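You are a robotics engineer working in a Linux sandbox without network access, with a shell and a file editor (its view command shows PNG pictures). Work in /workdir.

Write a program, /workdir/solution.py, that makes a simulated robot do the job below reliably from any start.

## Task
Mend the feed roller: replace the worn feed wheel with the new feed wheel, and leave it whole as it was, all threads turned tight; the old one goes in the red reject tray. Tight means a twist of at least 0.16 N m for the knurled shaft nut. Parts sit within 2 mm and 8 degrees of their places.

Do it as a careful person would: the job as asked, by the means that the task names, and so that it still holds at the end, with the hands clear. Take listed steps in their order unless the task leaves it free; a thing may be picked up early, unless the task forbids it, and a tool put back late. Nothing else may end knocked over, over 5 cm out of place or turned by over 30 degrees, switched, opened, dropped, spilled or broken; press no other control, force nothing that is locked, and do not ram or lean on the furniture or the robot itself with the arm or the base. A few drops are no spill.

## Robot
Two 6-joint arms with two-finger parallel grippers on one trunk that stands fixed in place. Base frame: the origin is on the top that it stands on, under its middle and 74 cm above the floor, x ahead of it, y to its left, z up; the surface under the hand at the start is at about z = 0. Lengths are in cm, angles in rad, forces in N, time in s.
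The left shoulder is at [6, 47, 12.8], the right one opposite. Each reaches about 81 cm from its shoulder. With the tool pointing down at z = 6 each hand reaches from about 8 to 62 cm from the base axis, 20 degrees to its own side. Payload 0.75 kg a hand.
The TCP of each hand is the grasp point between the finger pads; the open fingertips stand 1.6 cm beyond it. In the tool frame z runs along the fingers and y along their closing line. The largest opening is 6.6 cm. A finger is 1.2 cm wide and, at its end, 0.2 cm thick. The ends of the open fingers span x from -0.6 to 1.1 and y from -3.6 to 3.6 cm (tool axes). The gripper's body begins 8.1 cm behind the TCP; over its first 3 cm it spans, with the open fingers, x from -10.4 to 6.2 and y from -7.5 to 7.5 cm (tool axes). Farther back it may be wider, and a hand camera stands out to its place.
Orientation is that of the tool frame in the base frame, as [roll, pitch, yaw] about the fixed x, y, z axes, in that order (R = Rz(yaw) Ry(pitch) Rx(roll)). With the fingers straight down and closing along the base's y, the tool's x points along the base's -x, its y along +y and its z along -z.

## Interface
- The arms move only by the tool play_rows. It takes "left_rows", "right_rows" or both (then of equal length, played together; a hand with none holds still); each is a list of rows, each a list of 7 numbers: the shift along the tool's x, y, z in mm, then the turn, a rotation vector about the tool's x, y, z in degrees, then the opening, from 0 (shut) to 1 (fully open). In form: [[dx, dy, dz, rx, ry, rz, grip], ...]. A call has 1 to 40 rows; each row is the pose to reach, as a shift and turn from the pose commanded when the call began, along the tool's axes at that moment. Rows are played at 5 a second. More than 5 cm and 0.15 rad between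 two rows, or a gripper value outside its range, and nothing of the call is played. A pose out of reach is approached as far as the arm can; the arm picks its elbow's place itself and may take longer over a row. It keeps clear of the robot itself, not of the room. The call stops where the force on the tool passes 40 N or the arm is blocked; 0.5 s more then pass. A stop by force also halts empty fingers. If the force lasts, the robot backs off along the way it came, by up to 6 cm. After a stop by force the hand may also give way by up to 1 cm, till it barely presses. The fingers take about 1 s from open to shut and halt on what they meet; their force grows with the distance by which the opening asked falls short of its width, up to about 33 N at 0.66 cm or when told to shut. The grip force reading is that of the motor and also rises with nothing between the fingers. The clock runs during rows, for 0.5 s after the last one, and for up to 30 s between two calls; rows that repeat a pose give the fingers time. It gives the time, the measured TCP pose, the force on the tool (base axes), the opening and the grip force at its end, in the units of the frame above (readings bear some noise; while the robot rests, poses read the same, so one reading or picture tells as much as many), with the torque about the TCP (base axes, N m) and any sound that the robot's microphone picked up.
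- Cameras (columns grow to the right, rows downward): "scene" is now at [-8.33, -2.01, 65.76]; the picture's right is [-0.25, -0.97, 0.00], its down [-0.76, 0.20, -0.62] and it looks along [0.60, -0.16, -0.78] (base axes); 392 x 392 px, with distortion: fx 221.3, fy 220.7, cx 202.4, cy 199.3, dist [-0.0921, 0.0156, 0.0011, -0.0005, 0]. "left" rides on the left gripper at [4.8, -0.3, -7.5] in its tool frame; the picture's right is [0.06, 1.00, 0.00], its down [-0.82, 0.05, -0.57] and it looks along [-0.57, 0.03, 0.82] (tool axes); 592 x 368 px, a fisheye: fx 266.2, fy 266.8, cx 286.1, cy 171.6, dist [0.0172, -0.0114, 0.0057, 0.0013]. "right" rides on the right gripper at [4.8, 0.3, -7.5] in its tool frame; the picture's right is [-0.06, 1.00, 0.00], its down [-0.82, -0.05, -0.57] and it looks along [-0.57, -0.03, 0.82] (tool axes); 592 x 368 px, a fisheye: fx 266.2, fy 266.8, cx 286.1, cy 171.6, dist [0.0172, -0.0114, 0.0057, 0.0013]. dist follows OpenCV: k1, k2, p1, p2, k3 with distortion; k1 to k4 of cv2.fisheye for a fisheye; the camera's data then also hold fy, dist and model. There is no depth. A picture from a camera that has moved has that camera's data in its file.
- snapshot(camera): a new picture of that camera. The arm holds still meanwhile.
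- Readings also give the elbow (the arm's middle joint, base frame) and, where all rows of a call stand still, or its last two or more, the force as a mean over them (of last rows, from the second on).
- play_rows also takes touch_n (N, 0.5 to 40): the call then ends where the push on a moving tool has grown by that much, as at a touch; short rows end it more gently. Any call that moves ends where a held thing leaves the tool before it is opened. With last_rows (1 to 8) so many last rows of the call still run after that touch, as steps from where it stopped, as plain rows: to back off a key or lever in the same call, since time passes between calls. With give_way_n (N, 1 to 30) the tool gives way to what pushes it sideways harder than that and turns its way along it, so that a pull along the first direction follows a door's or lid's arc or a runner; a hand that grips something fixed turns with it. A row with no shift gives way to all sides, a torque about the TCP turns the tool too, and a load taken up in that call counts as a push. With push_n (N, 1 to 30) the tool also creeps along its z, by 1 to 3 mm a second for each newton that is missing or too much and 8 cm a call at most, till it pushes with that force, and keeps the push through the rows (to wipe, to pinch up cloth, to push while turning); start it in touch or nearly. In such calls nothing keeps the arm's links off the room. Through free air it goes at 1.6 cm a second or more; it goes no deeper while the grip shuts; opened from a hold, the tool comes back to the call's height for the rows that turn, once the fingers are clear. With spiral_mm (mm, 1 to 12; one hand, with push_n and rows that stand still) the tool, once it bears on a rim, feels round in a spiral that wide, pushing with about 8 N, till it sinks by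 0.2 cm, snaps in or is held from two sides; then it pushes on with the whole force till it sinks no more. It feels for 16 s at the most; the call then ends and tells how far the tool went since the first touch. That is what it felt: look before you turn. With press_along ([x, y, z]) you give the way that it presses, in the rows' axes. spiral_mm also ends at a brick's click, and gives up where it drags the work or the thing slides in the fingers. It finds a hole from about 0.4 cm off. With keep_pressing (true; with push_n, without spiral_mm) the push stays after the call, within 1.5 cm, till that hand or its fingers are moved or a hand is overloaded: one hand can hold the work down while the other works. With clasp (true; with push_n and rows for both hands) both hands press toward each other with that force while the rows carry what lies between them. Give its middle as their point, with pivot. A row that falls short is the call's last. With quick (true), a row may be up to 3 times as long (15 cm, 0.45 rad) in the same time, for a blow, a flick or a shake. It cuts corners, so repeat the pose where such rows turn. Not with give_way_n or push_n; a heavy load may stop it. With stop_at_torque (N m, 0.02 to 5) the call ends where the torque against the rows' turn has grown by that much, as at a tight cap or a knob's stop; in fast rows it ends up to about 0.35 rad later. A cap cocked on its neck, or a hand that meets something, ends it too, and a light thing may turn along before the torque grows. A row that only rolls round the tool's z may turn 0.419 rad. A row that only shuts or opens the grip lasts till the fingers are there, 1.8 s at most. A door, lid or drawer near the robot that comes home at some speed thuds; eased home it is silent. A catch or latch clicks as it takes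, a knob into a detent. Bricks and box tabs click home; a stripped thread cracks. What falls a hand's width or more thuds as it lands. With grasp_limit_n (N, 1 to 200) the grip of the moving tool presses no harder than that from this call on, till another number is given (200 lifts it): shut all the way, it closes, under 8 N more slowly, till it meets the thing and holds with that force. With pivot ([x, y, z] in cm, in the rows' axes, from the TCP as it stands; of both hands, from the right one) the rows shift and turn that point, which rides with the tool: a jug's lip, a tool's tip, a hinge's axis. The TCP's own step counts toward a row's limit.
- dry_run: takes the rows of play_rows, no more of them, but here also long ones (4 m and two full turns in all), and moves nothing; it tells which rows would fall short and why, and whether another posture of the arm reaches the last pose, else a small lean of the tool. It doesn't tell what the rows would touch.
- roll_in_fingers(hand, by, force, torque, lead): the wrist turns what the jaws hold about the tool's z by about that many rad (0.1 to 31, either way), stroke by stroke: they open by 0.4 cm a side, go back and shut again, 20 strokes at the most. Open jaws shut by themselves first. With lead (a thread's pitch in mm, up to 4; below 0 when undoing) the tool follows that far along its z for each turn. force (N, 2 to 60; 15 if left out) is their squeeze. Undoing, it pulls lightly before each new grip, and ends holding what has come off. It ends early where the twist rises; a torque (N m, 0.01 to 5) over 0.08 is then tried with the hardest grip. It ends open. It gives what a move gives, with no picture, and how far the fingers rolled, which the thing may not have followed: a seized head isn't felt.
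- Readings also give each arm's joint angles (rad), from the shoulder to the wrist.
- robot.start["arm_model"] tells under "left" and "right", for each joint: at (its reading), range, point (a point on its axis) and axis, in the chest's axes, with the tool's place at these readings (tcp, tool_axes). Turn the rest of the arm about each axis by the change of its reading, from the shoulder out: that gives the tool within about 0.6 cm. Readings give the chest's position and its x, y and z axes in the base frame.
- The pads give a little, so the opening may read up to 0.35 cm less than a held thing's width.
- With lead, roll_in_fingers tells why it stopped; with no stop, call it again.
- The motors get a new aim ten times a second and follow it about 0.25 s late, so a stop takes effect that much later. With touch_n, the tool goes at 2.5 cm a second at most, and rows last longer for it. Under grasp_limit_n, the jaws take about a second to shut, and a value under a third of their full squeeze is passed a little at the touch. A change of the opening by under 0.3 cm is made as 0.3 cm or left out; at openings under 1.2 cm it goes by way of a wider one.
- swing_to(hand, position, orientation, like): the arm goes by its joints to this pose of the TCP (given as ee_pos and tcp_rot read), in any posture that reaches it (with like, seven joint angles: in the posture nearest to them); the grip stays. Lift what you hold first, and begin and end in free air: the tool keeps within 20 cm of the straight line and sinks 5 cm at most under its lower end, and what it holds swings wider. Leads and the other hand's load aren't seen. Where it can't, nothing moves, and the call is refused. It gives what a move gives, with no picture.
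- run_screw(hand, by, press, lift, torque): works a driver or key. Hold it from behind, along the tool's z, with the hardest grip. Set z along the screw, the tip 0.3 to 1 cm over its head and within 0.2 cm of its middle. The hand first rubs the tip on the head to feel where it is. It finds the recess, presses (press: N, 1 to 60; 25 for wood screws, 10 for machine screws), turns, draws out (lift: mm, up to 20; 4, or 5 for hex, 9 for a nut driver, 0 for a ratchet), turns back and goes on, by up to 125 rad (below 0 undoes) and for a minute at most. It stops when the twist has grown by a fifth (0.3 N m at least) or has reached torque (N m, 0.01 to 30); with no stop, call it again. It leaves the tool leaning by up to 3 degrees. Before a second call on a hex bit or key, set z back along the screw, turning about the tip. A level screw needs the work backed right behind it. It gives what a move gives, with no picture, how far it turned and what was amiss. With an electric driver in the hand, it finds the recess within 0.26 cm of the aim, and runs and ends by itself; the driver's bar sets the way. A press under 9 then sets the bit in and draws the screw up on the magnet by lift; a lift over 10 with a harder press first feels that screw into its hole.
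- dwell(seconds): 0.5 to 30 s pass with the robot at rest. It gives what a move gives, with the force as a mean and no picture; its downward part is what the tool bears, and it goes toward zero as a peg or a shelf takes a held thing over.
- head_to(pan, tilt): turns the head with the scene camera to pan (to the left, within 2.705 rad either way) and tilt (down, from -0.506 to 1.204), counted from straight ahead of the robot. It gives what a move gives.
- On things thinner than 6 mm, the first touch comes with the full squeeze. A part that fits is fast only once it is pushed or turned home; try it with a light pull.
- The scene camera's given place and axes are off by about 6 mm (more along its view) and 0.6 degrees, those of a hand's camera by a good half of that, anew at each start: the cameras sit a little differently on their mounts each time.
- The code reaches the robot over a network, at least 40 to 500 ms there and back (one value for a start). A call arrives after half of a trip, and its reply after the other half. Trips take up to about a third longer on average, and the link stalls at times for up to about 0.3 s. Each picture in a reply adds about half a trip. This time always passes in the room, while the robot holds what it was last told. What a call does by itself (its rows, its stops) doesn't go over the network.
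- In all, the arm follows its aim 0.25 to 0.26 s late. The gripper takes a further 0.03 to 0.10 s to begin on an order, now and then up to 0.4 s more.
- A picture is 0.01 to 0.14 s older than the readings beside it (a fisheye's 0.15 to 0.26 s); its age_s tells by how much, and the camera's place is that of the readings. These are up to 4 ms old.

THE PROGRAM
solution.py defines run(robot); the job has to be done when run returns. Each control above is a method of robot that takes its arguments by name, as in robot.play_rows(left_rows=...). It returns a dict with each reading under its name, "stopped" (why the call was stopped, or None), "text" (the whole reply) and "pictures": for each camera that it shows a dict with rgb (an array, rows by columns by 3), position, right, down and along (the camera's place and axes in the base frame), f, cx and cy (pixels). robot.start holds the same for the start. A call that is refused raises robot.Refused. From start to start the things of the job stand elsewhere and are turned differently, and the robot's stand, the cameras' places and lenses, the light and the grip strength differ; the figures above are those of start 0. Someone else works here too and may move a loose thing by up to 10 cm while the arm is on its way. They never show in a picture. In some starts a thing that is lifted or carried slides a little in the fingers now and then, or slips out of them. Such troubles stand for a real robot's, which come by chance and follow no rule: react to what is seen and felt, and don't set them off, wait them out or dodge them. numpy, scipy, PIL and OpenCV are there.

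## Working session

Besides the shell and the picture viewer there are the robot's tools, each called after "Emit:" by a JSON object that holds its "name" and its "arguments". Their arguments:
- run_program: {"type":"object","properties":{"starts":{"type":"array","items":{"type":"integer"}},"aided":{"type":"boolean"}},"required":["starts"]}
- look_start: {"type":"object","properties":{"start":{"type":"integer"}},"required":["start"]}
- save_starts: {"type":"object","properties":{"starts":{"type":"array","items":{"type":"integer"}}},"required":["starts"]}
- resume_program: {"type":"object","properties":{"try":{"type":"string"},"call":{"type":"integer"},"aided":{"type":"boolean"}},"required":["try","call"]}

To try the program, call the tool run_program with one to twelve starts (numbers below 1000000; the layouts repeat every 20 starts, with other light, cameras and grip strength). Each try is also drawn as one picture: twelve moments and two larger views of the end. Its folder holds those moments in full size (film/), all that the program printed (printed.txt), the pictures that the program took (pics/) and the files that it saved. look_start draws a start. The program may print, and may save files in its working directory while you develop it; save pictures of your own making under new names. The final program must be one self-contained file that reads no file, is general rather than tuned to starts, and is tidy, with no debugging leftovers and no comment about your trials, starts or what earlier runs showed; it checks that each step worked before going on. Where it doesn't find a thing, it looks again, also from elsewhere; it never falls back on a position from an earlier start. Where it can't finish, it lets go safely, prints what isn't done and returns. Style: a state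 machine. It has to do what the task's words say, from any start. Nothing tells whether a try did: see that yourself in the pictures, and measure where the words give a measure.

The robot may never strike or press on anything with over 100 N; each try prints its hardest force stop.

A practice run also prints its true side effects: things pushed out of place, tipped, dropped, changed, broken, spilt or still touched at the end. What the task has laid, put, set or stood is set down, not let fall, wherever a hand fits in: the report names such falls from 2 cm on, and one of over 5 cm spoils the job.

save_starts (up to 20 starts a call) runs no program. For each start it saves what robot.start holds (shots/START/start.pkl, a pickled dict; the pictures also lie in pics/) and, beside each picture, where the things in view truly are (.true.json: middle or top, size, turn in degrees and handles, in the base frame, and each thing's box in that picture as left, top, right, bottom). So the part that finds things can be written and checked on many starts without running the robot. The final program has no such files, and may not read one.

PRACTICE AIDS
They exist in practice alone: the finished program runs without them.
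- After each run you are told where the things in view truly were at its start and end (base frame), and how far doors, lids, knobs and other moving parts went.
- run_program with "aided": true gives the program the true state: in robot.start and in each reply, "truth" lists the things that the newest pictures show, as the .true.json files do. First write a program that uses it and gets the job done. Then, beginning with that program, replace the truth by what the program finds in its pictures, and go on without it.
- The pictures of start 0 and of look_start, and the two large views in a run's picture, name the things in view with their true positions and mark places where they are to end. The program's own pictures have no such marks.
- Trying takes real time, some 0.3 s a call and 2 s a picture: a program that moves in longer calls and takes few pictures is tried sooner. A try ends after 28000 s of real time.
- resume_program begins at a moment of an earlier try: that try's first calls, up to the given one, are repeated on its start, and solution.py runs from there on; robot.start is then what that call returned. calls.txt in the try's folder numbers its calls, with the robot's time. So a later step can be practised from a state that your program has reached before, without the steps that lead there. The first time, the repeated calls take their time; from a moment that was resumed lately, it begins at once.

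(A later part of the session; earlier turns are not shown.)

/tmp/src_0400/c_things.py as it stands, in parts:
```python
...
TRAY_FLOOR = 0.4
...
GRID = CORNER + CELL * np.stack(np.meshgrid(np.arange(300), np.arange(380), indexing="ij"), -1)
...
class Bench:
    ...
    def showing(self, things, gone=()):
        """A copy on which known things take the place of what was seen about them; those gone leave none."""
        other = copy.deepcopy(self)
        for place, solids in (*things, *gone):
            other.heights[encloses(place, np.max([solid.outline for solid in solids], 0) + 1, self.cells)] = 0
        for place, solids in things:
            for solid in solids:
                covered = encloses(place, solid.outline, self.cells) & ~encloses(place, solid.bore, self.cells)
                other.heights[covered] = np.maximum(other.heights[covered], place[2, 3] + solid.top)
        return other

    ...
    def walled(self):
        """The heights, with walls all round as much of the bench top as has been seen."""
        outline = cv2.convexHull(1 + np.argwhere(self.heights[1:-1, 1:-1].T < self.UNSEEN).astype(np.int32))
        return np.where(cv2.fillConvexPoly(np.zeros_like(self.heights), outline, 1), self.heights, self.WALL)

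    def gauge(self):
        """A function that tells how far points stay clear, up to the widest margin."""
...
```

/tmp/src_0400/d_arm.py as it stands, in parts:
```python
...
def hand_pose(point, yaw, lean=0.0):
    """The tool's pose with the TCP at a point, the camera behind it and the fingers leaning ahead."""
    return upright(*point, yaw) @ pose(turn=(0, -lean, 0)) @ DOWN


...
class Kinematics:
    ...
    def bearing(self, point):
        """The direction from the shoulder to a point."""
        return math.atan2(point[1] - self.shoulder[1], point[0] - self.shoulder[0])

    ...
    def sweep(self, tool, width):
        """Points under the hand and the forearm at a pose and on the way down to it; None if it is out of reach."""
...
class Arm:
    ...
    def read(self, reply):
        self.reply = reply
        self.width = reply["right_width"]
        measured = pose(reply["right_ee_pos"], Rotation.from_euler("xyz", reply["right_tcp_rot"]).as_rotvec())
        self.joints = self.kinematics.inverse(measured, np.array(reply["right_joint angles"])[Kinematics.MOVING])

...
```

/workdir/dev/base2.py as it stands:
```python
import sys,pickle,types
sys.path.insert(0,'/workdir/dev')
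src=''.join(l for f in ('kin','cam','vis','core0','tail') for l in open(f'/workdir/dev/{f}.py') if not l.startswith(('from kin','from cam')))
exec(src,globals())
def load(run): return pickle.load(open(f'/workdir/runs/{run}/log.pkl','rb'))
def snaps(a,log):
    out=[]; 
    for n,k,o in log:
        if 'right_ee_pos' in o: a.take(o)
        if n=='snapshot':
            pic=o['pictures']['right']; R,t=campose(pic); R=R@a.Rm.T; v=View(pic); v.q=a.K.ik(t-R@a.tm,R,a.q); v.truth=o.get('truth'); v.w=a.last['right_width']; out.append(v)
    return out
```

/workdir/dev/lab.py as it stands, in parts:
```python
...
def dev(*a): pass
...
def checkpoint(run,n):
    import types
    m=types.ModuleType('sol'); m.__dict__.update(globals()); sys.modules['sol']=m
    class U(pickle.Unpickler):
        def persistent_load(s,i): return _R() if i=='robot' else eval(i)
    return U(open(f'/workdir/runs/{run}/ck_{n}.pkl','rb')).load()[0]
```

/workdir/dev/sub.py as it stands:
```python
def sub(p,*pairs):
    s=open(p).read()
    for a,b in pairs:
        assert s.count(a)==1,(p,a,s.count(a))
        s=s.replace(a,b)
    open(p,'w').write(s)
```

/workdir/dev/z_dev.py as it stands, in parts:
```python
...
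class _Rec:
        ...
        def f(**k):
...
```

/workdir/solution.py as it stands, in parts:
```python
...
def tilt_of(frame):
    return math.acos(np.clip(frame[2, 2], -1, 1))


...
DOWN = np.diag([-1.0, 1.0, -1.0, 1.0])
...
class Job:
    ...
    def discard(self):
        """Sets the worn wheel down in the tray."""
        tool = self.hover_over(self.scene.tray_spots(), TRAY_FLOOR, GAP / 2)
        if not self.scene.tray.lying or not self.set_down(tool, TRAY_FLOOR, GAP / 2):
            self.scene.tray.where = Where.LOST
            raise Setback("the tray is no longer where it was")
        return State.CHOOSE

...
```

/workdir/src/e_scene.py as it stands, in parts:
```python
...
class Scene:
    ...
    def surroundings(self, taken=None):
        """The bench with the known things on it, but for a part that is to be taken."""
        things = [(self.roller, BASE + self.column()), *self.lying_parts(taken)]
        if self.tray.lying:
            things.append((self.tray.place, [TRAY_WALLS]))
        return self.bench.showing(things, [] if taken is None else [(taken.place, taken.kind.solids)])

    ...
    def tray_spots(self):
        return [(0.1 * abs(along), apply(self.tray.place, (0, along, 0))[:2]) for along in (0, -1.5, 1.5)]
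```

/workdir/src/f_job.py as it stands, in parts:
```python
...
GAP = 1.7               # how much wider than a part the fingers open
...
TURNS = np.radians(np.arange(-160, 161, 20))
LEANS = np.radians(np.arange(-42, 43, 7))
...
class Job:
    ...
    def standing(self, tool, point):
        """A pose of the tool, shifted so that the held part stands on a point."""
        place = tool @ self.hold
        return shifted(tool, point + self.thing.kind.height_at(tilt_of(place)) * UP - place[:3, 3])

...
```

Emit:
{"name": "run_program", "arguments": {"starts": [210,211,212,213,214,215,216,217,218,219]}}

```text
start 210: the program ran to its end; ended at 667 s after 365 calls; force stops 0; side effects: none; picture: runs/043_start210/film.png
truly, at the start (base frame, cm): feed wheel middle [39.6, -14.5, 5.6], turned -90.0 degrees; wheel spacer middle [39.6, -14.5, 7.6], turned -90.0 degrees; feed wheel middle [37.2, -24.0, 1.2], turned -42.0 degrees; wheel spacer middle [39.6, -14.5, 11.6], turned -90.0 degrees; feed wheel middle [39.6, -14.5, 13.6], turned -90.0 degrees; ball bearing middle [39.6, -14.5, 15.4], turned -90.0 degrees; chain sprocket middle [39.6, -14.5, 16.8], turned -90.0 degrees; knurled shaft nut middle [39.6, -14.5, 18.3], turned -90.0 degrees; worn feed wheel middle [39.6, -14.5, 9.6], turned -90.0 degrees; red reject tray top [50.6, -0.5, 0.4], turned -90.0 degrees; rail thumb nut middle [28.6, 41.5, 2.7], turned -90.0 degrees; terminal rail middle [34.1, 39.0, 3.1], turned -90.0 degrees; rail thumb nut middle [28.6, 36.5, 2.7], turned -90.0 degrees; housing end plate middle [40.6, 39.0, 3.4], turned -90.0 degrees; cable grommet middle [23.9, 34.0, 2.7], turned -90.0 degrees; housing parts board middle [35.1, 39.0, 1.3], turned -90.0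 degrees
truly, at the end (base frame, cm): feed wheel middle [39.6, -14.5, 5.6], turned -90.0 degrees; wheel spacer middle [39.6, -14.5, 7.6], turned -90.0 degrees; feed wheel middle [39.6, -14.5, 9.6], turned 90.0 degrees; wheel spacer middle [39.6, -14.5, 11.6], turned -89.0 degrees; feed wheel middle [39.6, -14.5, 13.6], turned -90.0 degrees; ball bearing middle [39.6, -14.5, 15.4], turned -99.0 degrees; chain sprocket middle [39.6, -14.5, 16.8], turned -90.0 degrees; knurled shaft nut middle [39.6, -14.5, 18.3], turned 70.0 degrees; worn feed wheel middle [50.7, -0.7, 1.6], turned -69.0 degrees; red reject tray top [50.6, -0.4, 0.4], turned -90.0 degrees; rail thumb nut middle [28.6, 41.5, 2.7], turned -90.0 degrees; terminal rail middle [34.1, 39.0, 3.1], turned -90.0 degrees; rail thumb nut middle [28.6, 36.5, 2.7], turned -90.0 degrees; housing end plate middle [40.6, 39.0, 3.4], turned -90.0 degrees; cable grommet middle [23.9, 34.0, 2.7], turned -90.0 degrees; housing parts board middle [35.1, 39.0, 1.3], turned -90.0 degrees
truly, parts that move: housing front flange turns from 0 (shut) to 110 (open) degrees: -0 at the start, -0 to -0 on the way, -0 at the end; housing rear flange turns from 0 (shut) to 110 (open) degrees: -0 at the start, -0 to -0 on the way, -0 at the end
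The roller is mended.
calls 365 t=667.2 real=565

start 211: the program ran to its end; ended at 730 s after 359 calls; force stops 0; side effects: none; picture: runs/043_start211/film.png
truly, at the start (base frame, cm): feed wheel middle [39.6, -14.5, 5.6], turned -90.0 degrees; wheel spacer middle [39.6, -14.5, 7.6], turned -90.0 degrees; feed wheel middle [45.2, -23.6, 1.2], turned 14.0 degrees; wheel spacer middle [39.6, -14.5, 11.6], turned -90.0 degrees; feed wheel middle [39.6, -14.5, 13.6], turned -90.0 degrees; ball bearing middle [39.6, -14.5, 15.4], turned -90.0 degrees; chain sprocket middle [39.6, -14.5, 16.8], turned -90.0 degrees; knurled shaft nut middle [39.6, -14.5, 18.3], turned -90.0 degrees; worn feed wheel middle [39.6, -14.5, 9.6], turned -90.0 degrees; red reject tray top [50.6, -0.5, 0.4], turned -90.0 degrees; rail thumb nut middle [28.6, 41.5, 2.7], turned -90.0 degrees; terminal rail middle [34.1, 39.0, 3.1], turned -90.0 degrees; rail thumb nut middle [28.6, 36.5, 2.7], turned -90.0 degrees; housing end plate middle [40.6, 39.0, 3.4], turned -90.0 degrees; cable grommet middle [23.9, 34.0, 2.7], turned -90.0 degrees; housing parts board middle [35.1, 39.0, 1.3], turned -90.0 degrees
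truly, at the end (base frame, cm): feed wheel middle [39.6, -14.5, 5.6], turned -90.0 degrees; wheel spacer middle [39.6, -14.5, 7.6], turned -90.0 degrees; feed wheel middle [39.6, -14.5, 9.6], turned 149.0 degrees; wheel spacer middle [39.5, -14.5, 11.6], turned -91.0 degrees; feed wheel middle [39.6, -14.5, 13.6], turned -90.0 degrees; ball bearing middle [39.6, -14.5, 15.4], turned -90.0 degrees; chain sprocket middle [39.6, -14.5, 16.8], turned -90.0 degrees; knurled shaft nut middle [39.6, -14.5, 18.3], turned 5.0 degrees; worn feed wheel middle [50.7, -0.5, 1.6], turned -68.0 degrees; red reject tray top [50.6, -0.5, 0.4], turned -90.0 degrees; rail thumb nut middle [28.6, 41.5, 2.7], turned -90.0 degrees; terminal rail middle [34.1, 39.0, 3.1], turned -90.0 degrees; rail thumb nut middle [28.6, 36.5, 2.7], turned -90.0 degrees; housing end plate middle [40.6, 39.0, 3.4], turned -90.0 degrees; cable grommet middle [23.9, 34.0, 2.7], turned -90.0 degrees; housing parts board middle [35.1, 39.0, 1.3], turned -90.0 degrees
truly, parts that move: housing front flange turns from 0 (shut) to 110 (open) degrees: -0 at the start, -0 to -0 on the way, -0 at the end; housing rear flange turns from 0 (shut) to 110 (open) degrees: -0 at the start, -0 to -0 on the way, -0 at the end
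The roller is mended.
calls 359 t=729.7 real=610

start 212: the program ran to its end; ended at 760 s after 381 calls; force stops 0; side effects: none; picture: runs/043_start212/film.png
truly, at the start (base frame, cm): feed wheel middle [39.6, -14.5, 5.6], turned -90.0 degrees; wheel spacer middle [39.6, -14.5, 7.6], turned -90.0 degrees; feed wheel middle [38.4, -3.2, 1.2], turned -175.0 degrees; wheel spacer middle [39.6, -14.5, 11.6], turned -90.0 degrees; feed wheel middle [39.6, -14.5, 13.6], turned -90.0 degrees; ball bearing middle [39.6, -14.5, 15.4], turned -90.0 degrees; chain sprocket middle [39.6, -14.5, 16.8], turned -90.0 degrees; knurled shaft nut middle [39.6, -14.5, 18.3], turned -90.0 degrees; worn feed wheel middle [39.6, -14.5, 9.6], turned -90.0 degrees; red reject tray top [50.6, -0.5, 0.4], turned -90.0 degrees; rail thumb nut middle [28.6, 41.5, 2.7], turned -90.0 degrees; terminal rail middle [34.1, 39.0, 3.1], turned -90.0 degrees; rail thumb nut middle [28.6, 36.5, 2.7], turned -90.0 degrees; housing end plate middle [40.6, 39.0, 3.4], turned -90.0 degrees; housing parts board middle [35.1, 39.0, 1.3], turned -90.0 degrees; cable grommet middle [23.9, 34.0, 2.7], turned -90.0 degrees
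truly, at the end (base frame, cm): feed wheel middle [39.6, -14.5, 5.6], turned -90.0 degrees; wheel spacer middle [39.6, -14.5, 7.6], turned -90.0 degrees; feed wheel middle [39.6, -14.5, 9.6], turned 89.0 degrees; wheel spacer middle [39.7, -14.5, 11.6], turned -88.0 degrees; feed wheel middle [39.6, -14.5, 13.6], turned -91.0 degrees; ball bearing middle [39.6, -14.5, 15.4], turned -82.0 degrees; chain sprocket middle [39.6, -14.5, 16.8], turned -90.0 degrees; knurled shaft nut middle [39.6, -14.5, 18.3], turned 0.0 degrees; worn feed wheel middle [50.8, -0.7, 1.6], turned -74.0 degrees; red reject tray top [50.6, -0.5, 0.4], turned -90.0 degrees; rail thumb nut middle [28.6, 41.5, 2.7], turned -90.0 degrees; terminal rail middle [34.1, 39.0, 3.1], turned -90.0 degrees; housing end plate middle [40.6, 39.0, 3.4], turned -90.0 degrees; rail thumb nut middle [28.6, 36.5, 2.7], turned -90.0 degrees; housing parts board middle [35.1, 39.0, 1.3], turned -90.0 degrees; cable grommet middle [23.9, 34.0, 2.7], turned -90.0 degrees
truly, parts that move: housing front flange turns from 0 (shut) to 110 (open) degrees: -0 at the start, -0 to -0 on the way, -0 at the end; housing rear flange turns from 0 (shut) to 110 (open) degrees: -0 at the start, -0 to -0 on the way, -0 at the end
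The roller is mended.
calls 381 t=759.8 real=613
  120:TAKE_OFF:the bearing slipped from the fingers
  305:SCREW_ON:the nut slipped from the fingers

start 213: the program ran to its end; ended at 699 s after 392 calls; force stops 0; side effects: none; picture: runs/043_start213/film.png
truly, at the start (base frame, cm): feed wheel middle [39.6, -14.5, 5.6], turned -90.0 degrees; wheel spacer middle [39.6, -14.5, 7.6], turned -90.0 degrees; feed wheel middle [50.7, -14.1, 1.2], turned 126.0 degrees; wheel spacer middle [39.6, -14.5, 11.6], turned -90.0 degrees; feed wheel middle [39.6, -14.5, 13.6], turned -90.0 degrees; ball bearing middle [39.6, -14.5, 15.4], turned -90.0 degrees; chain sprocket middle [39.6, -14.5, 16.8], turned -90.0 degrees; knurled shaft nut middle [39.6, -14.5, 18.3], turned -90.0 degrees; worn feed wheel middle [39.6, -14.5, 9.6], turned -90.0 degrees; red reject tray top [50.6, -0.5, 0.4], turned -90.0 degrees; rail thumb nut middle [28.6, 41.5, 2.7], turned -90.0 degrees; terminal rail middle [34.1, 39.0, 3.1], turned -90.0 degrees; rail thumb nut middle [28.6, 36.5, 2.7], turned -90.0 degrees; housing end plate middle [40.6, 39.0, 3.4], turned -90.0 degrees; cable grommet middle [23.9, 34.0, 2.7], turned -90.0 degrees; housing parts board middle [35.1, 39.0, 1.3], turned -90.0 degrees
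truly, at the end (base frame, cm): feed wheel middle [39.6, -14.5, 5.6], turned -90.0 degrees; wheel spacer middle [39.6, -14.5, 7.6], turned -90.0 degrees; feed wheel middle [39.6, -14.5, 9.6], turned 30.0 degrees; wheel spacer middle [39.6, -14.5, 11.6], turned -90.0 degrees; feed wheel middle [39.6, -14.5, 13.6], turned -90.0 degrees; ball bearing middle [39.6, -14.5, 15.4], turned -98.0 degrees; chain sprocket middle [39.6, -14.5, 16.8], turned -90.0 degrees; knurled shaft nut middle [39.6, -14.5, 18.3], turned -17.0 degrees; worn feed wheel middle [51.7, -1.0, 1.6], turned -105.0 degrees; red reject tray top [50.6, -0.5, 0.4], turned -90.0 degrees; rail thumb nut middle [28.6, 41.5, 2.7], turned -90.0 degrees; terminal rail middle [34.1, 39.0, 3.1], turned -90.0 degrees; housing end plate middle [40.6, 39.0, 3.4], turned -90.0 degrees; rail thumb nut middle [28.6, 36.5, 2.7], turned -90.0 degrees; housing parts board middle [35.1, 39.0, 1.3], turned -90.0 degrees; cable grommet middle [23.9, 34.0, 2.7], turned -90.0 degrees
truly, parts that move: housing front flange turns from 0 (shut) to 110 (open) degrees: -0 at the start, -0 to -0 on the way, -0 at the end; housing rear flange turns from 0 (shut) to 110 (open) degrees: -0 at the start, -0 to -0 on the way, -0 at the end
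The roller is mended.
calls 392 t=698.5 real=585
  235:PUT_ON:the feed wheel slipped from the fingers
  310:SCREW_ON:the nut slipped from the fingers

start 214: the program ran to its end; ended at 733 s after 380 calls; force stops 0; side effects: none; picture: runs/043_start214/film.png
truly, at the start (base frame, cm): feed wheel middle [39.6, -14.5, 5.6], turned -90.0 degrees; wheel spacer middle [39.6, -14.5, 7.6], turned -90.0 degrees; feed wheel middle [28.5, -18.5, 1.2], turned -5.0 degrees; wheel spacer middle [39.6, -14.5, 11.6], turned -90.0 degrees; feed wheel middle [39.6, -14.5, 13.6], turned -90.0 degrees; chain sprocket middle [39.6, -14.5, 16.8], turned -90.0 degrees; knurled shaft nut middle [39.6, -14.5, 18.3], turned -90.0 degrees; worn feed wheel middle [39.6, -14.5, 9.6], turned -90.0 degrees; red reject tray top [50.6, -0.5, 0.4], turned -90.0 degrees; rail thumb nut middle [28.6, 41.5, 2.7], turned -90.0 degrees; terminal rail middle [34.1, 39.0, 3.1], turned -90.0 degrees; rail thumb nut middle [28.6, 36.5, 2.7], turned -90.0 degrees; housing end plate middle [40.6, 39.0, 3.4], turned -90.0 degrees; cable grommet middle [23.9, 34.0, 2.7], turned -90.0 degrees; housing parts board middle [35.1, 39.0, 1.3], turned -90.0 degrees; housing end plate middle [46.1, 39.0, 3.4], turned -90.0 degrees
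truly, at the end (base frame, cm): feed wheel middle [39.6, -14.5, 5.6], turned -90.0 degrees; wheel spacer middle [39.6, -14.5, 7.6], turned -90.0 degrees; feed wheel middle [39.6, -14.5, 9.6], turned -150.0 degrees; wheel spacer middle [39.6, -14.5, 11.6], turned -94.0 degrees; feed wheel middle [39.6, -14.5, 13.6], turned -91.0 degrees; chain sprocket middle [39.6, -14.5, 16.8], turned -90.0 degrees; knurled shaft nut middle [39.6, -14.5, 18.3], turned 42.0 degrees; worn feed wheel middle [50.8, -0.5, 1.6], turned -68.0 degrees; red reject tray top [50.6, -0.5, 0.4], turned -90.0 degrees; rail thumb nut middle [28.6, 41.5, 2.7], turned -90.0 degrees; terminal rail middle [34.1, 39.0, 3.1], turned -90.0 degrees; rail thumb nut middle [28.6, 36.5, 2.7], turned -90.0 degrees; housing end plate middle [40.6, 39.0, 3.4], turned -90.0 degrees; cable grommet middle [23.9, 34.0, 2.7], turned -90.0 degrees; housing parts board middle [35.1, 39.0, 1.3], turned -90.0 degrees; housing end plate middle [46.1, 39.0, 3.4], turned -90.0 degrees
truly, parts that move: housing front flange turns from 0 (shut) to 110 (open) degrees: -0 at the start, -0 to -0 on the way, -0 at the end; housing rear flange turns from 0 (shut) to 110 (open) degrees: -0 at the start, -0 to -0 on the way, -0 at the end
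The roller is mended.
calls 380 t=732.6 real=595

start 215: the program ran to its end; ended at 641 s after 351 calls; force stops 0; side effects: none; picture: runs/043_start215/film.png
truly, at the start (base frame, cm): feed wheel middle [39.6, -14.5, 5.6], turned -90.0 degrees; wheel spacer middle [39.6, -14.5, 7.6], turned -90.0 degrees; feed wheel middle [29.9, -5.6, 1.2], turned -168.0 degrees; wheel spacer middle [39.6, -14.5, 11.6], turned -90.0 degrees; feed wheel middle [39.6, -14.5, 13.6], turned -90.0 degrees; chain sprocket middle [39.6, -14.5, 16.8], turned -90.0 degrees; knurled shaft nut middle [39.6, -14.5, 18.3], turned -90.0 degrees; worn feed wheel middle [39.6, -14.5, 9.6], turned -90.0 degrees; red reject tray top [50.6, -0.5, 0.4], turned -90.0 degrees; rail thumb nut middle [28.6, 41.5, 2.7], turned -90.0 degrees; terminal rail middle [34.1, 39.0, 3.1], turned -90.0 degrees; rail thumb nut middle [28.6, 36.5, 2.7], turned -90.0 degrees; housing end plate middle [40.6, 39.0, 3.4], turned -90.0 degrees; cable grommet middle [23.9, 34.0, 2.7], turned -90.0 degrees; housing parts board middle [35.1, 39.0, 1.3], turned -90.0 degrees; housing end plate middle [46.1, 39.0, 3.4], turned -90.0 degrees
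truly, at the end (base frame, cm): feed wheel middle [39.6, -14.5, 5.6], turned -90.0 degrees; wheel spacer middle [39.6, -14.5, 7.6], turned -90.0 degrees; feed wheel middle [39.6, -14.5, 9.6], turned 150.0 degrees; wheel spacer middle [39.6, -14.5, 11.6], turned -90.0 degrees; feed wheel middle [39.6, -14.5, 13.6], turned -91.0 degrees; chain sprocket middle [39.6, -14.5, 16.8], turned -90.0 degrees; knurled shaft nut middle [39.6, -14.5, 18.3], turned 70.0 degrees; worn feed wheel middle [51.0, -0.8, 1.6], turned 90.0 degrees; red reject tray top [50.6, -0.5, 0.4], turned -90.0 degrees; rail thumb nut middle [28.6, 41.5, 2.7], turned -90.0 degrees; terminal rail middle [34.1, 39.0, 3.1], turned -90.0 degrees; rail thumb nut middle [28.6, 36.5, 2.7], turned -90.0 degrees; housing end plate middle [40.6, 39.0, 3.4], turned -90.0 degrees; cable grommet middle [23.9, 34.0, 2.7], turned -90.0 degrees; housing parts board middle [35.1, 39.0, 1.3], turned -90.0 degrees; housing end plate middle [46.1, 39.0, 3.4], turned -90.0 degrees
truly, parts that move: housing front flange turns from 0 (shut) to 110 (open) degrees: -0 at the start, -0 to -0 on the way, -0 at the end; housing rear flange turns from 0 (shut) to 110 (open) degrees: -0 at the start, -0 to -0 on the way, -0 at the end
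The roller is mended.
calls 351 t=641.0 real=550

start 216: the program ran to its end; ended at 791 s after 376 calls; force stops 0; side effects: none; picture: runs/043_start216/film.png
truly, at the start (base frame, cm): feed wheel middle [39.6, -14.5, 5.6], turned -90.0 degrees; wheel spacer middle [39.6, -14.5, 7.6], turned -90.0 degrees; feed wheel middle [25.0, -24.8, 1.2], turned 113.0 degrees; wheel spacer middle [39.6, -14.5, 11.6], turned -90.0 degrees; feed wheel middle [39.6, -14.5, 13.6], turned -90.0 degrees; ball bearing middle [39.6, -14.5, 15.4], turned -90.0 degrees; chain sprocket middle [39.6, -14.5, 16.8], turned -90.0 degrees; knurled shaft nut middle [39.6, -14.5, 18.3], turned -90.0 degrees; worn feed wheel middle [39.6, -14.5, 9.6], turned -90.0 degrees; red reject tray top [50.6, -0.5, 0.4], turned -90.0 degrees; rail thumb nut middle [28.6, 41.5, 2.7], turned -90.0 degrees; terminal rail middle [34.1, 39.0, 3.1], turned -90.0 degrees; housing end plate middle [40.6, 39.0, 3.4], turned -90.0 degrees; rail thumb nut middle [28.6, 36.5, 2.7], turned -90.0 degrees; housing parts board middle [35.1, 39.0, 1.3], turned -90.0 degrees; cable grommet middle [23.9, 34.0, 2.7], turned -90.0 degrees
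truly, at the end (base frame, cm): feed wheel middle [39.6, -14.5, 5.6], turned -90.0 degrees; wheel spacer middle [39.6, -14.5, 7.6], turned -90.0 degrees; feed wheel middle [39.6, -14.5, 9.6], turned 91.0 degrees; wheel spacer middle [39.6, -14.5, 11.6], turned -91.0 degrees; feed wheel middle [39.6, -14.5, 13.6], turned -91.0 degrees; ball bearing middle [39.6, -14.5, 15.4], turned -90.0 degrees; chain sprocket middle [39.6, -14.5, 16.8], turned -90.0 degrees; knurled shaft nut middle [39.6, -14.5, 18.3], turned 72.0 degrees; worn feed wheel middle [51.0, -0.7, 1.6], turned 95.0 degrees; red reject tray top [50.6, -0.5, 0.4], turned -90.0 degrees; rail thumb nut middle [28.6, 41.5, 2.7], turned -90.0 degrees; terminal rail middle [34.1, 39.0, 3.1], turned -90.0 degrees; rail thumb nut middle [28.6, 36.5, 2.7], turned -90.0 degrees; housing end plate middle [40.6, 39.0, 3.4], turned -90.0 degrees; cable grommet middle [23.9, 34.0, 2.7], turned -90.0 degrees; housing parts board middle [35.1, 39.0, 1.3], turned -90.0 degrees
truly, parts that move: housing front flange turns from 0 (shut) to 110 (open) degrees: -0 at the start, -0 to -0 on the way, -0 at the end; housing rear flange turns from 0 (shut) to 110 (open) degrees: -0 at the start, -0 to -0 on the way, -0 at the end
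The roller is mended.
calls 376 t=790.4 real=637

start 217: the program ran to its end; ended at 714 s after 379 calls; force stops 0; side effects: none; picture: runs/043_start217/film.png
truly, at the start (base frame, cm): feed wheel middle [39.6, -14.5, 5.6], turned -90.0 degrees; wheel spacer middle [39.6, -14.5, 7.6], turned -90.0 degrees; feed wheel middle [39.7, -31.2, 1.2], turned 87.0 degrees; wheel spacer middle [39.6, -14.5, 11.6], turned -90.0 degrees; feed wheel middle [39.6, -14.5, 13.6], turned -90.0 degrees; ball bearing middle [39.6, -14.5, 15.4], turned -90.0 degrees; chain sprocket middle [39.6, -14.5, 16.8], turned -90.0 degrees; knurled shaft nut middle [39.6, -14.5, 18.3], turned -90.0 degrees; worn feed wheel middle [39.6, -14.5, 9.6], turned -90.0 degrees; red reject tray top [50.6, -0.5, 0.4], turned -90.0 degrees; rail thumb nut middle [28.6, 41.5, 2.7], turned -90.0 degrees; terminal rail middle [34.1, 39.0, 3.1], turned -90.0 degrees; rail thumb nut middle [28.6, 36.5, 2.7], turned -90.0 degrees; housing end plate middle [40.6, 39.0, 3.4], turned -90.0 degrees; cable grommet middle [23.9, 34.0, 2.7], turned -90.0 degrees; housing parts board middle [35.1, 39.0, 1.3], turned -90.0 degrees
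truly, at the end (base frame, cm): feed wheel middle [39.6, -14.5, 5.6], turned -90.0 degrees; wheel spacer middle [39.6, -14.5, 7.6], turned -90.0 degrees; feed wheel middle [39.6, -14.5, 9.6], turned 90.0 degrees; wheel spacer middle [39.7, -14.5, 11.6], turned -150.0 degrees; feed wheel middle [39.6, -14.5, 13.6], turned -90.0 degrees; ball bearing middle [39.6, -14.5, 15.4], turned -88.0 degrees; chain sprocket middle [39.6, -14.5, 16.8], turned -90.0 degrees; knurled shaft nut middle [39.6, -14.5, 18.3], turned 64.0 degrees; worn feed wheel middle [51.1, -0.6, 1.6], turned 93.0 degrees; red reject tray top [50.6, -0.5, 0.4], turned -90.0 degrees; rail thumb nut middle [28.6, 41.5, 2.7], turned -90.0 degrees; terminal rail middle [34.1, 39.0, 3.1], turned -90.0 degrees; rail thumb nut middle [28.6, 36.5, 2.7], turned -90.0 degrees; housing end plate middle [40.6, 39.0, 3.4], turned -90.0 degrees; cable grommet middle [23.9, 34.0, 2.7], turned -90.0 degrees; housing parts board middle [35.1, 39.0, 1.3], turned -90.0 degrees
truly, parts that move: housing front flange turns from 0 (shut) to 110 (open) degrees: -0 at the start, -0 to -0 on the way, -0 at the end; housing rear flange turns from 0 (shut) to 110 (open) degrees: -0 at the start, -0 to -0 on the way, -0 at the end
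The roller is mended.
calls 379 t=713.8 real=592
  212:FETCH:the spacer was not gripped

start 218: the program ran to its end; ended at 747 s after 359 calls; force stops 0; side effects: none; picture: runs/043_start218/film.png
truly, at the start (base frame, cm): feed wheel middle [39.6, -14.5, 5.6], turned -90.0 degrees; wheel spacer middle [39.6, -14.5, 7.6], turned -90.0 degrees; feed wheel middle [43.5, -28.4, 1.2], turned 116.0 degrees; wheel spacer middle [39.6, -14.5, 11.6], turned -90.0 degrees; feed wheel middle [39.6, -14.5, 13.6], turned -90.0 degrees; ball bearing middle [39.6, -14.5, 15.4], turned -90.0 degrees; chain sprocket middle [39.6, -14.5, 16.8], turned -90.0 degrees; knurled shaft nut middle [39.6, -14.5, 18.3], turned -90.0 degrees; worn feed wheel middle [39.6, -14.5, 9.6], turned -90.0 degrees; red reject tray top [50.6, -0.5, 0.4], turned -90.0 degrees; rail thumb nut middle [28.6, 41.5, 2.7], turned -90.0 degrees; terminal rail middle [34.1, 39.0, 3.1], turned -90.0 degrees; rail thumb nut middle [28.6, 36.5, 2.7], turned -90.0 degrees; housing end plate middle [40.6, 39.0, 3.4], turned -90.0 degrees; cable grommet middle [23.9, 34.0, 2.7], turned -90.0 degrees; housing parts board middle [35.1, 39.0, 1.3], turned -90.0 degrees
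truly, at the end (base frame, cm): feed wheel middle [39.6, -14.5, 5.6], turned -90.0 degrees; wheel spacer middle [39.6, -14.5, 7.6], turned -90.0 degrees; feed wheel middle [39.6, -14.5, 9.6], turned -28.0 degrees; wheel spacer middle [39.6, -14.5, 11.6], turned -89.0 degrees; feed wheel middle [39.6, -14.5, 13.6], turned -90.0 degrees; ball bearing middle [39.6, -14.5, 15.4], turned -90.0 degrees; chain sprocket middle [39.6, -14.5, 16.8], turned -90.0 degrees; knurled shaft nut middle [39.6, -14.5, 18.3], turned 78.0 degrees; worn feed wheel middle [51.1, -0.5, 1.6], turned 98.0 degrees; red reject tray top [50.6, -0.5, 0.4], turned -90.0 degrees; rail thumb nut middle [28.6, 41.5, 2.7], turned -90.0 degrees; terminal rail middle [34.1, 39.0, 3.1], turned -90.0 degrees; rail thumb nut middle [28.6, 36.5, 2.7], turned -90.0 degrees; housing end plate middle [40.6, 39.0, 3.4], turned -90.0 degrees; cable grommet middle [23.9, 34.0, 2.7], turned -90.0 degrees; housing parts board middle [35.1, 39.0, 1.3], turned -90.0 degrees
truly, parts that move: housing front flange turns from 0 (shut) to 110 (open) degrees: -0 at the start, -0 to -0 on the way, -0 at the end; housing rear flange turns from 0 (shut) to 110 (open) degrees: -0 at the start, -0 to -0 on the way, -0 at the end
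The roller is mended.
calls 359 t=746.9 real=607

start 219: the program ran to its end; ended at 671 s after 371 calls; force stops 0; side effects: none; picture: runs/043_start219/film.png
truly, at the start (base frame, cm): feed wheel middle [39.6, -14.5, 5.6], turned -90.0 degrees; wheel spacer middle [39.6, -14.5, 7.6], turned -90.0 degrees; feed wheel middle [27.5, -23.5, 1.2], turned -148.0 degrees; wheel spacer middle [39.6, -14.5, 11.6], turned -90.0 degrees; feed wheel middle [39.6, -14.5, 13.6], turned -90.0 degrees; ball bearing middle [39.6, -14.5, 15.4], turned -90.0 degrees; chain sprocket middle [39.6, -14.5, 16.8], turned -90.0 degrees; knurled shaft nut middle [39.6, -14.5, 18.3], turned -90.0 degrees; worn feed wheel middle [39.6, -14.5, 9.6], turned -90.0 degrees; red reject tray top [50.6, -0.5, 0.4], turned -90.0 degrees; rail thumb nut middle [28.6, 41.5, 2.7], turned -90.0 degrees; terminal rail middle [34.1, 39.0, 3.1], turned -90.0 degrees; rail thumb nut middle [28.6, 36.5, 2.7], turned -90.0 degrees; housing end plate middle [40.6, 39.0, 3.4], turned -90.0 degrees; housing parts board middle [35.1, 39.0, 1.3], turned -90.0 degrees; cable grommet middle [23.9, 34.0, 2.7], turned -90.0 degrees
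truly, at the end (base frame, cm): feed wheel middle [39.6, -14.5, 5.6], turned -90.0 degrees; wheel spacer middle [39.6, -14.5, 7.6], turned -90.0 degrees; feed wheel middle [39.6, -14.5, 9.6], turned -150.0 degrees; wheel spacer middle [39.5, -14.5, 11.6], turned -91.0 degrees; feed wheel middle [39.6, -14.5, 13.6], turned -90.0 degrees; ball bearing middle [39.6, -14.5, 15.4], turned -25.0 degrees; chain sprocket middle [39.6, -14.5, 16.8], turned -90.0 degrees; knurled shaft nut middle [39.6, -14.5, 18.3], turned -16.0 degrees; worn feed wheel middle [50.7, -0.4, 1.6], turned -68.0 degrees; red reject tray top [50.6, -0.5, 0.4], turned -90.0 degrees; rail thumb nut middle [28.6, 41.5, 2.7], turned -90.0 degrees; terminal rail middle [34.1, 39.0, 3.1], turned -90.0 degrees; rail thumb nut middle [28.6, 36.5, 2.7], turned -90.0 degrees; housing end plate middle [40.6, 39.0, 3.4], turned -90.0 degrees; housing parts board middle [35.1, 39.0, 1.3], turned -90.0 degrees; cable grommet middle [23.9, 34.0, 2.7], turned -90.0 degrees
truly, parts that move: housing front flange turns from 0 (shut) to 110 (open) degrees: -0 at the start, -0 to -0 on the way, -0 at the end; housing rear flange turns from 0 (shut) to 110 (open) degrees: -0 at the start, -0 to -0 on the way, -0 at the end
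The roller is mended.
calls 371 t=671.4 real=563
```

```bash
cd /workdir && for d in runs/043_*; do echo "$(basename $d) $(grep twist $d/dev.txt | awk '{printf $3" "}') | free max $(sed -n '/== RUN_DOWN/,/== TIGHTEN/p' $d/dev.txt | grep 'stroke True' | sed -E 's/.*Mz ([-0-9.]+).*/\1/' | sort -n | tail -1)"; done; grep -A5 "== DISCARD" runs/043_start213/dev.txt | cut -c1-150; ls runs/043_start214 | grep -v ck_; ls runs/043_start214/pics | tail -6; tail -12 runs/043_start214/calls.txt | cut -c1-150
```

```text
043_start210 0.205 0.240 0.245 0.280 0.305  | free max 0.07
043_start211 0.190 0.220 0.265 0.270 0.300  | free max 0.07
043_start212 0.220 0.245 0.275 0.325  | free max 0.1
043_start213 0.170 0.225 0.280 0.295 0.290 0.325  | free max 0.07
043_start214 0.215 0.240 0.285 0.335  | free max 0.05
043_start215 0.210 0.225 0.290 0.270 0.305  | free max 0.07
043_start216 0.210 0.255 0.210 0.275 0.305  | free max 0.07
043_start217 0.185 0.240 0.250 0.260 0.280 0.310  | free max 0.08
043_start218 0.240 0.260 0.310  | free max 0.06
043_start219 0.230 0.235 0.270 0.300  | free max 0.04
166 == DISCARD the worn feed wheel t=305.0 real=279
166   plan [49.23 -0.15  3.95] turn -60 lean 35 cost 3.33 room 0.98
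170   hold True [ 0.21 -0.01  1.31] crooked 0.5 part [10.14 13.29  8.93] yaw -18.4 tilt 34.7 F [-2.1, -3.5, -1.0] Mz 0.02 w 4.87  
172   end_hold part [11.   13.92  2.75] yaw -17.8 tilt 35.6 F [1.0, 2.5, 12.0] Mz -0.01 w 4.87  
176   fits ['worn feed wheel 0.27/7/0.27/L0.77'] NONE
176 == SEARCH the worn feed wheel t=323.4 real=296
bench.png
calls.txt
dev.txt
film
film.png
log.pkl
pics
printed.txt
solution.py
359_right.json
359_right.png
423_right.json
423_right.png
427_right.json
427_right.png
369 714.7 s play_rows
370 715.8 s play_rows
371 716.8 s swing_to
372 719.3 s play_rows
373 720.5 s dwell
374 721.7 s dwell
375 721.9 s snapshot
376 725.7 s play_rows
377 726.9 s dwell
378 728.1 s dwell
379 728.4 s snapshot
380 732.6 s play_rows
```

```bash
cd /workdir && for d in runs/04[23]_*; do echo "$(basename $d|cut -c10-) $(grep -A1 '== DISCARD' $d/dev.txt | grep plan | sed 's/.*turn/turn/')"; done | paste - -; cat > /tmp/q.py <<'E'
exec(open('/workdir/dev/lab.py').read())
ims=[]
for run in ['043_start213','043_start210','042_start204']:
    n=int([l.split()[0] for l in open(f'/workdir/runs/{run}/dev.txt') if '== DISCARD' in l][0])
    job=checkpoint(run,n); h=job.scene.surroundings().walled()
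    im=cv2.applyColorMap(np.uint8(np.minimum(h,30)*8.5),cv2.COLORMAP_TURBO); im[h>50]=40
    im=cv2.resize(im[::-1,::-1],None,fx=2.6,fy=2.6,interpolation=cv2.INTER_NEAREST); ims.append(im)
cv2.imwrite('/tmp/a.png',np.hstack(ims))
E
python /tmp/q.py
```

```text
200 turn 140 lean 21 cost 2.37 room 1.49	201 turn -0 lean 14 cost 1.23 room 0.43
202 turn -60 lean 0 cost 0.22 room 1.49	203 turn 140 lean 21 cost 2.34 room 1.49
204 turn 140 lean 21 cost 2.36 room 1.48	205 turn 140 lean 21 cost 2.35 room 1.49
206 turn 60 lean 0 cost 0.24 room 1.49	207 turn 140 lean 21 cost 2.37 room 1.48
208 turn -160 lean 0 cost 0.57 room 1.49	209 turn 120 lean 0 cost 0.46 room 1.49
210 turn -20 lean 21 cost 1.93 room 1.49	211 turn -20 lean 21 cost 1.95 room 1.48
212 turn -20 lean 21 cost 1.94 room 0.98	213 turn -60 lean 35 cost 3.33 room 0.98
214 turn -20 lean 21 cost 1.93 room 1.48	215 turn 140 lean 21 cost 2.35 room 1.48
216 turn 140 lean 21 cost 2.36 room 1.49	217 turn 140 lean 21 cost 2.35 room 1.49
218 turn 140 lean 21 cost 2.35 room 1.49	219 turn -20 lean 21 cost 1.93 room 0.98
```

View /tmp/a.png

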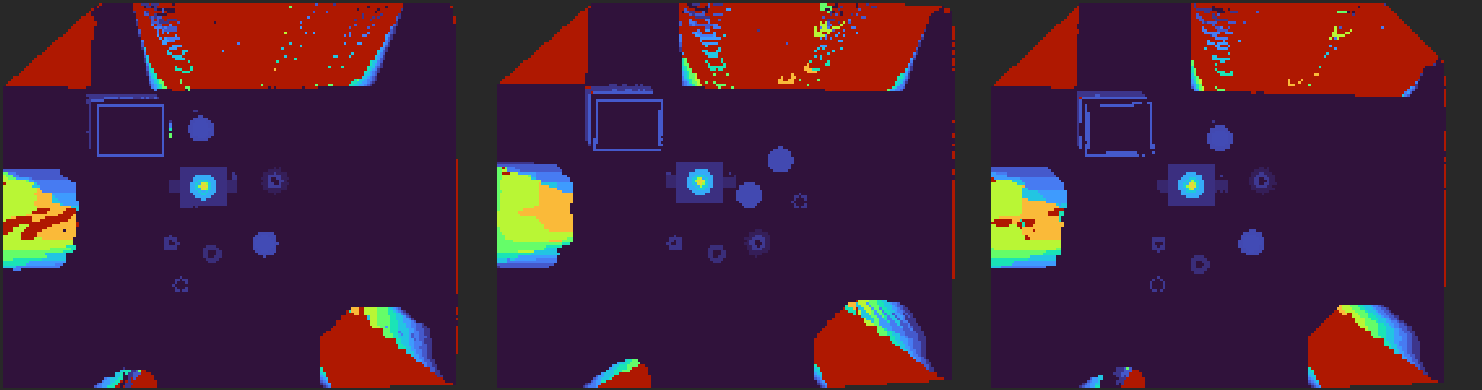

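```bash
cd /workdir && cat > /tmp/q.py <<'E'
exec(open('/workdir/dev/lab.py').read())
from multiprocessing import Pool
def one(f):
    run=f.split('/')[-2]; n=int([l.split()[0] for l in open(f) if '== DISCARD' in l][0])
    job=checkpoint(run,n); sc=job.scene; opts=[]
    for cost,sp in sc.tray_spots():
        point=np.r_[sp,TRAY_FLOOR]
        for turn in TURNS:
            for lean in LEANS:
                tool=job.standing(hand_pose(point,job.kinematics.bearing(point)+turn,lean),point)
                pts=job.kinematics.sweep(tool,job.span+GAP/2)
                if pts is not None: opts.append((abs(round(math.degrees(lean))),pts))
    out=f'{run[4:]} reach {len(opts)}'
    for opened in (0,1):
        if opened: sc.bench.heights=cv2.morphologyEx(sc.bench.heights,cv2.MORPH_OPEN,np.ones((3,3)))
        g=sc.surroundings().gauge(); ok=[l for l,p in opts if g(p)>-1]
        out+=f' | free {len(ok)} least {min(ok,default=None)}'
    return out
for r in Pool(2).map(one,sorted(glob.glob('/workdir/runs/04[23]_*/dev.txt')),1): print(r)
E
python /tmp/q.py | paste - -; for d in runs/036_*; do grep -A1 '== DISCARD' $d/dev.txt | grep plan | sed 's/.*lean/lean/' | cut -c1-8 | tr '\n' ' '; done
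```

```text
start200 reach 132 | free 90 least 14 | free 90 least 14	start201 reach 141 | free 109 least 14 | free 110 least 14
start202 reach 388 | free 260 least 0 | free 265 least 0	start203 reach 130 | free 96 least 14 | free 96 least 14
start204 reach 129 | free 88 least 14 | free 89 least 14	start205 reach 129 | free 84 least 14 | free 84 least 14
start206 reach 622 | free 335 least 0 | free 337 least 0	start207 reach 116 | free 79 least 14 | free 79 least 14
start208 reach 630 | free 325 least 0 | free 326 least 0	start209 reach 407 | free 216 least 0 | free 223 least 0
start210 reach 127 | free 97 least 14 | free 98 least 14	start211 reach 128 | free 83 least 14 | free 84 least 14
start212 reach 108 | free 71 least 21 | free 72 least 21	start213 reach 130 | free 29 least 21 | free 97 least 14
start214 reach 137 | free 98 least 14 | free 99 least 14	start215 reach 128 | free 89 least 14 | free 89 least 14
start216 reach 116 | free 60 least 14 | free 60 least 14	start217 reach 119 | free 77 least 14 | free 77 least 14
start218 reach 117 | free 66 least 14 | free 67 least 14	start219 reach 128 | free 65 least 14 | free 68 least 14
lean 21  lean 21  lean 21  lean 14  lean 21  lean 21  lean 21  lean 0 c lean 21  lean 0 c lean 21  lean 21  
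```

```bash
cd /workdir && cat > /tmp/e.py <<'E'
exec(open('/workdir/dev/sub.py').read())
sub('/workdir/src/c_things.py',
('''self.cells)] = 0
        for place, solids in things:
''','''self.cells)] = 0
        other.heights = cv2.morphologyEx(other.heights, cv2.MORPH_OPEN, np.ones((3, 3)))    # slivers hide nothing
        for place, solids in things:
'''))
E
python /tmp/e.py; cat > /tmp/q.py <<'E'
exec(open('/workdir/dev/lab.py').read())
from multiprocessing import Pool
def one(f):
    run=f.split('/')[-2]; n=int([l.split()[0] for l in open(f) if '== DISCARD' in l][0])
    job=checkpoint(run,n); sc=job.scene; got=[]
    class Stop(Exception): pass
    def travel(t,width=None): got.append(t); raise Stop
    job.travel=travel
    try: job.discard()
    except Stop: pass
    h=sc.surroundings().walled(); board=(h[(GRID[::2,::2,0]>60)&(abs(GRID[::2,::2,1]+30)<8)]>20).mean()
    return f'{run[9:]}:{math.degrees(tilt_of(DOWN@got[0])):.0f}/{board:.2f}/{h.dtype}'
print(*Pool(2).map(one,sorted(glob.glob('/workdir/runs/04[23]_*/dev.txt')),1))
E
python /tmp/q.py; cat src/[a-y]_*.py > solution.py; awk 'length>120' solution.py; grep -nE "open\(|pickle|truth|print\(|RESUME|start [0-9]|trial" solution.py; python -c "import solution; print(solution.run)"; rm -rf __pycache__; wc -l solution.py; cp -r src /tmp/src_0420
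```

```text
200:21/0.80/float32 201:21/0.95/float32 202:0/0.93/float32 203:21/0.95/float32 204:21/0.99/float32 205:21/0.98/float32 206:0/1.00/float32 207:21/0.99/float32 208:0/1.00/float32 209:0/1.00/float32 210:21/0.96/float32 211:21/0.97/float32 212:21/0.87/float32 213:21/0.98/float32 214:21/1.00/float32 215:21/0.99/float32 216:21/1.00/float32 217:21/1.00/float32 218:21/1.00/float32 219:21/1.00/float32
1324:        print(f"Not done: {'; '.join(undone)}. Last setback: {self.trouble}." if undone else "The roller is mended.")
<function run at 0x7fb8fd83ad40>
1815 solution.py
```

```bash
cd /workdir && cat > /tmp/q.py <<'E'
exec(open('/workdir/dev/lab.py').read())
ims=[]
for run in ['042_start200','043_start212']:
    n=int([l.split()[0] for l in open(f'/workdir/runs/{run}/dev.txt') if '== DISCARD' in l][0])
    job=checkpoint(run,n)
    for h in (job.scene.bench.walled(),job.scene.surroundings().walled()):
        im=cv2.applyColorMap(np.uint8(np.minimum(h,30)*8.5),cv2.COLORMAP_TURBO); im[h>50]=40
        ims.append(cv2.resize(im[::-1,::-1][:70],None,fx=3,fy=3,interpolation=cv2.INTER_NEAREST))
cv2.imwrite('/tmp/a.png',np.vstack([np.hstack(ims[:2]),np.hstack(ims[2:])]))
E
python /tmp/q.py
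```

```text
(no output)
```

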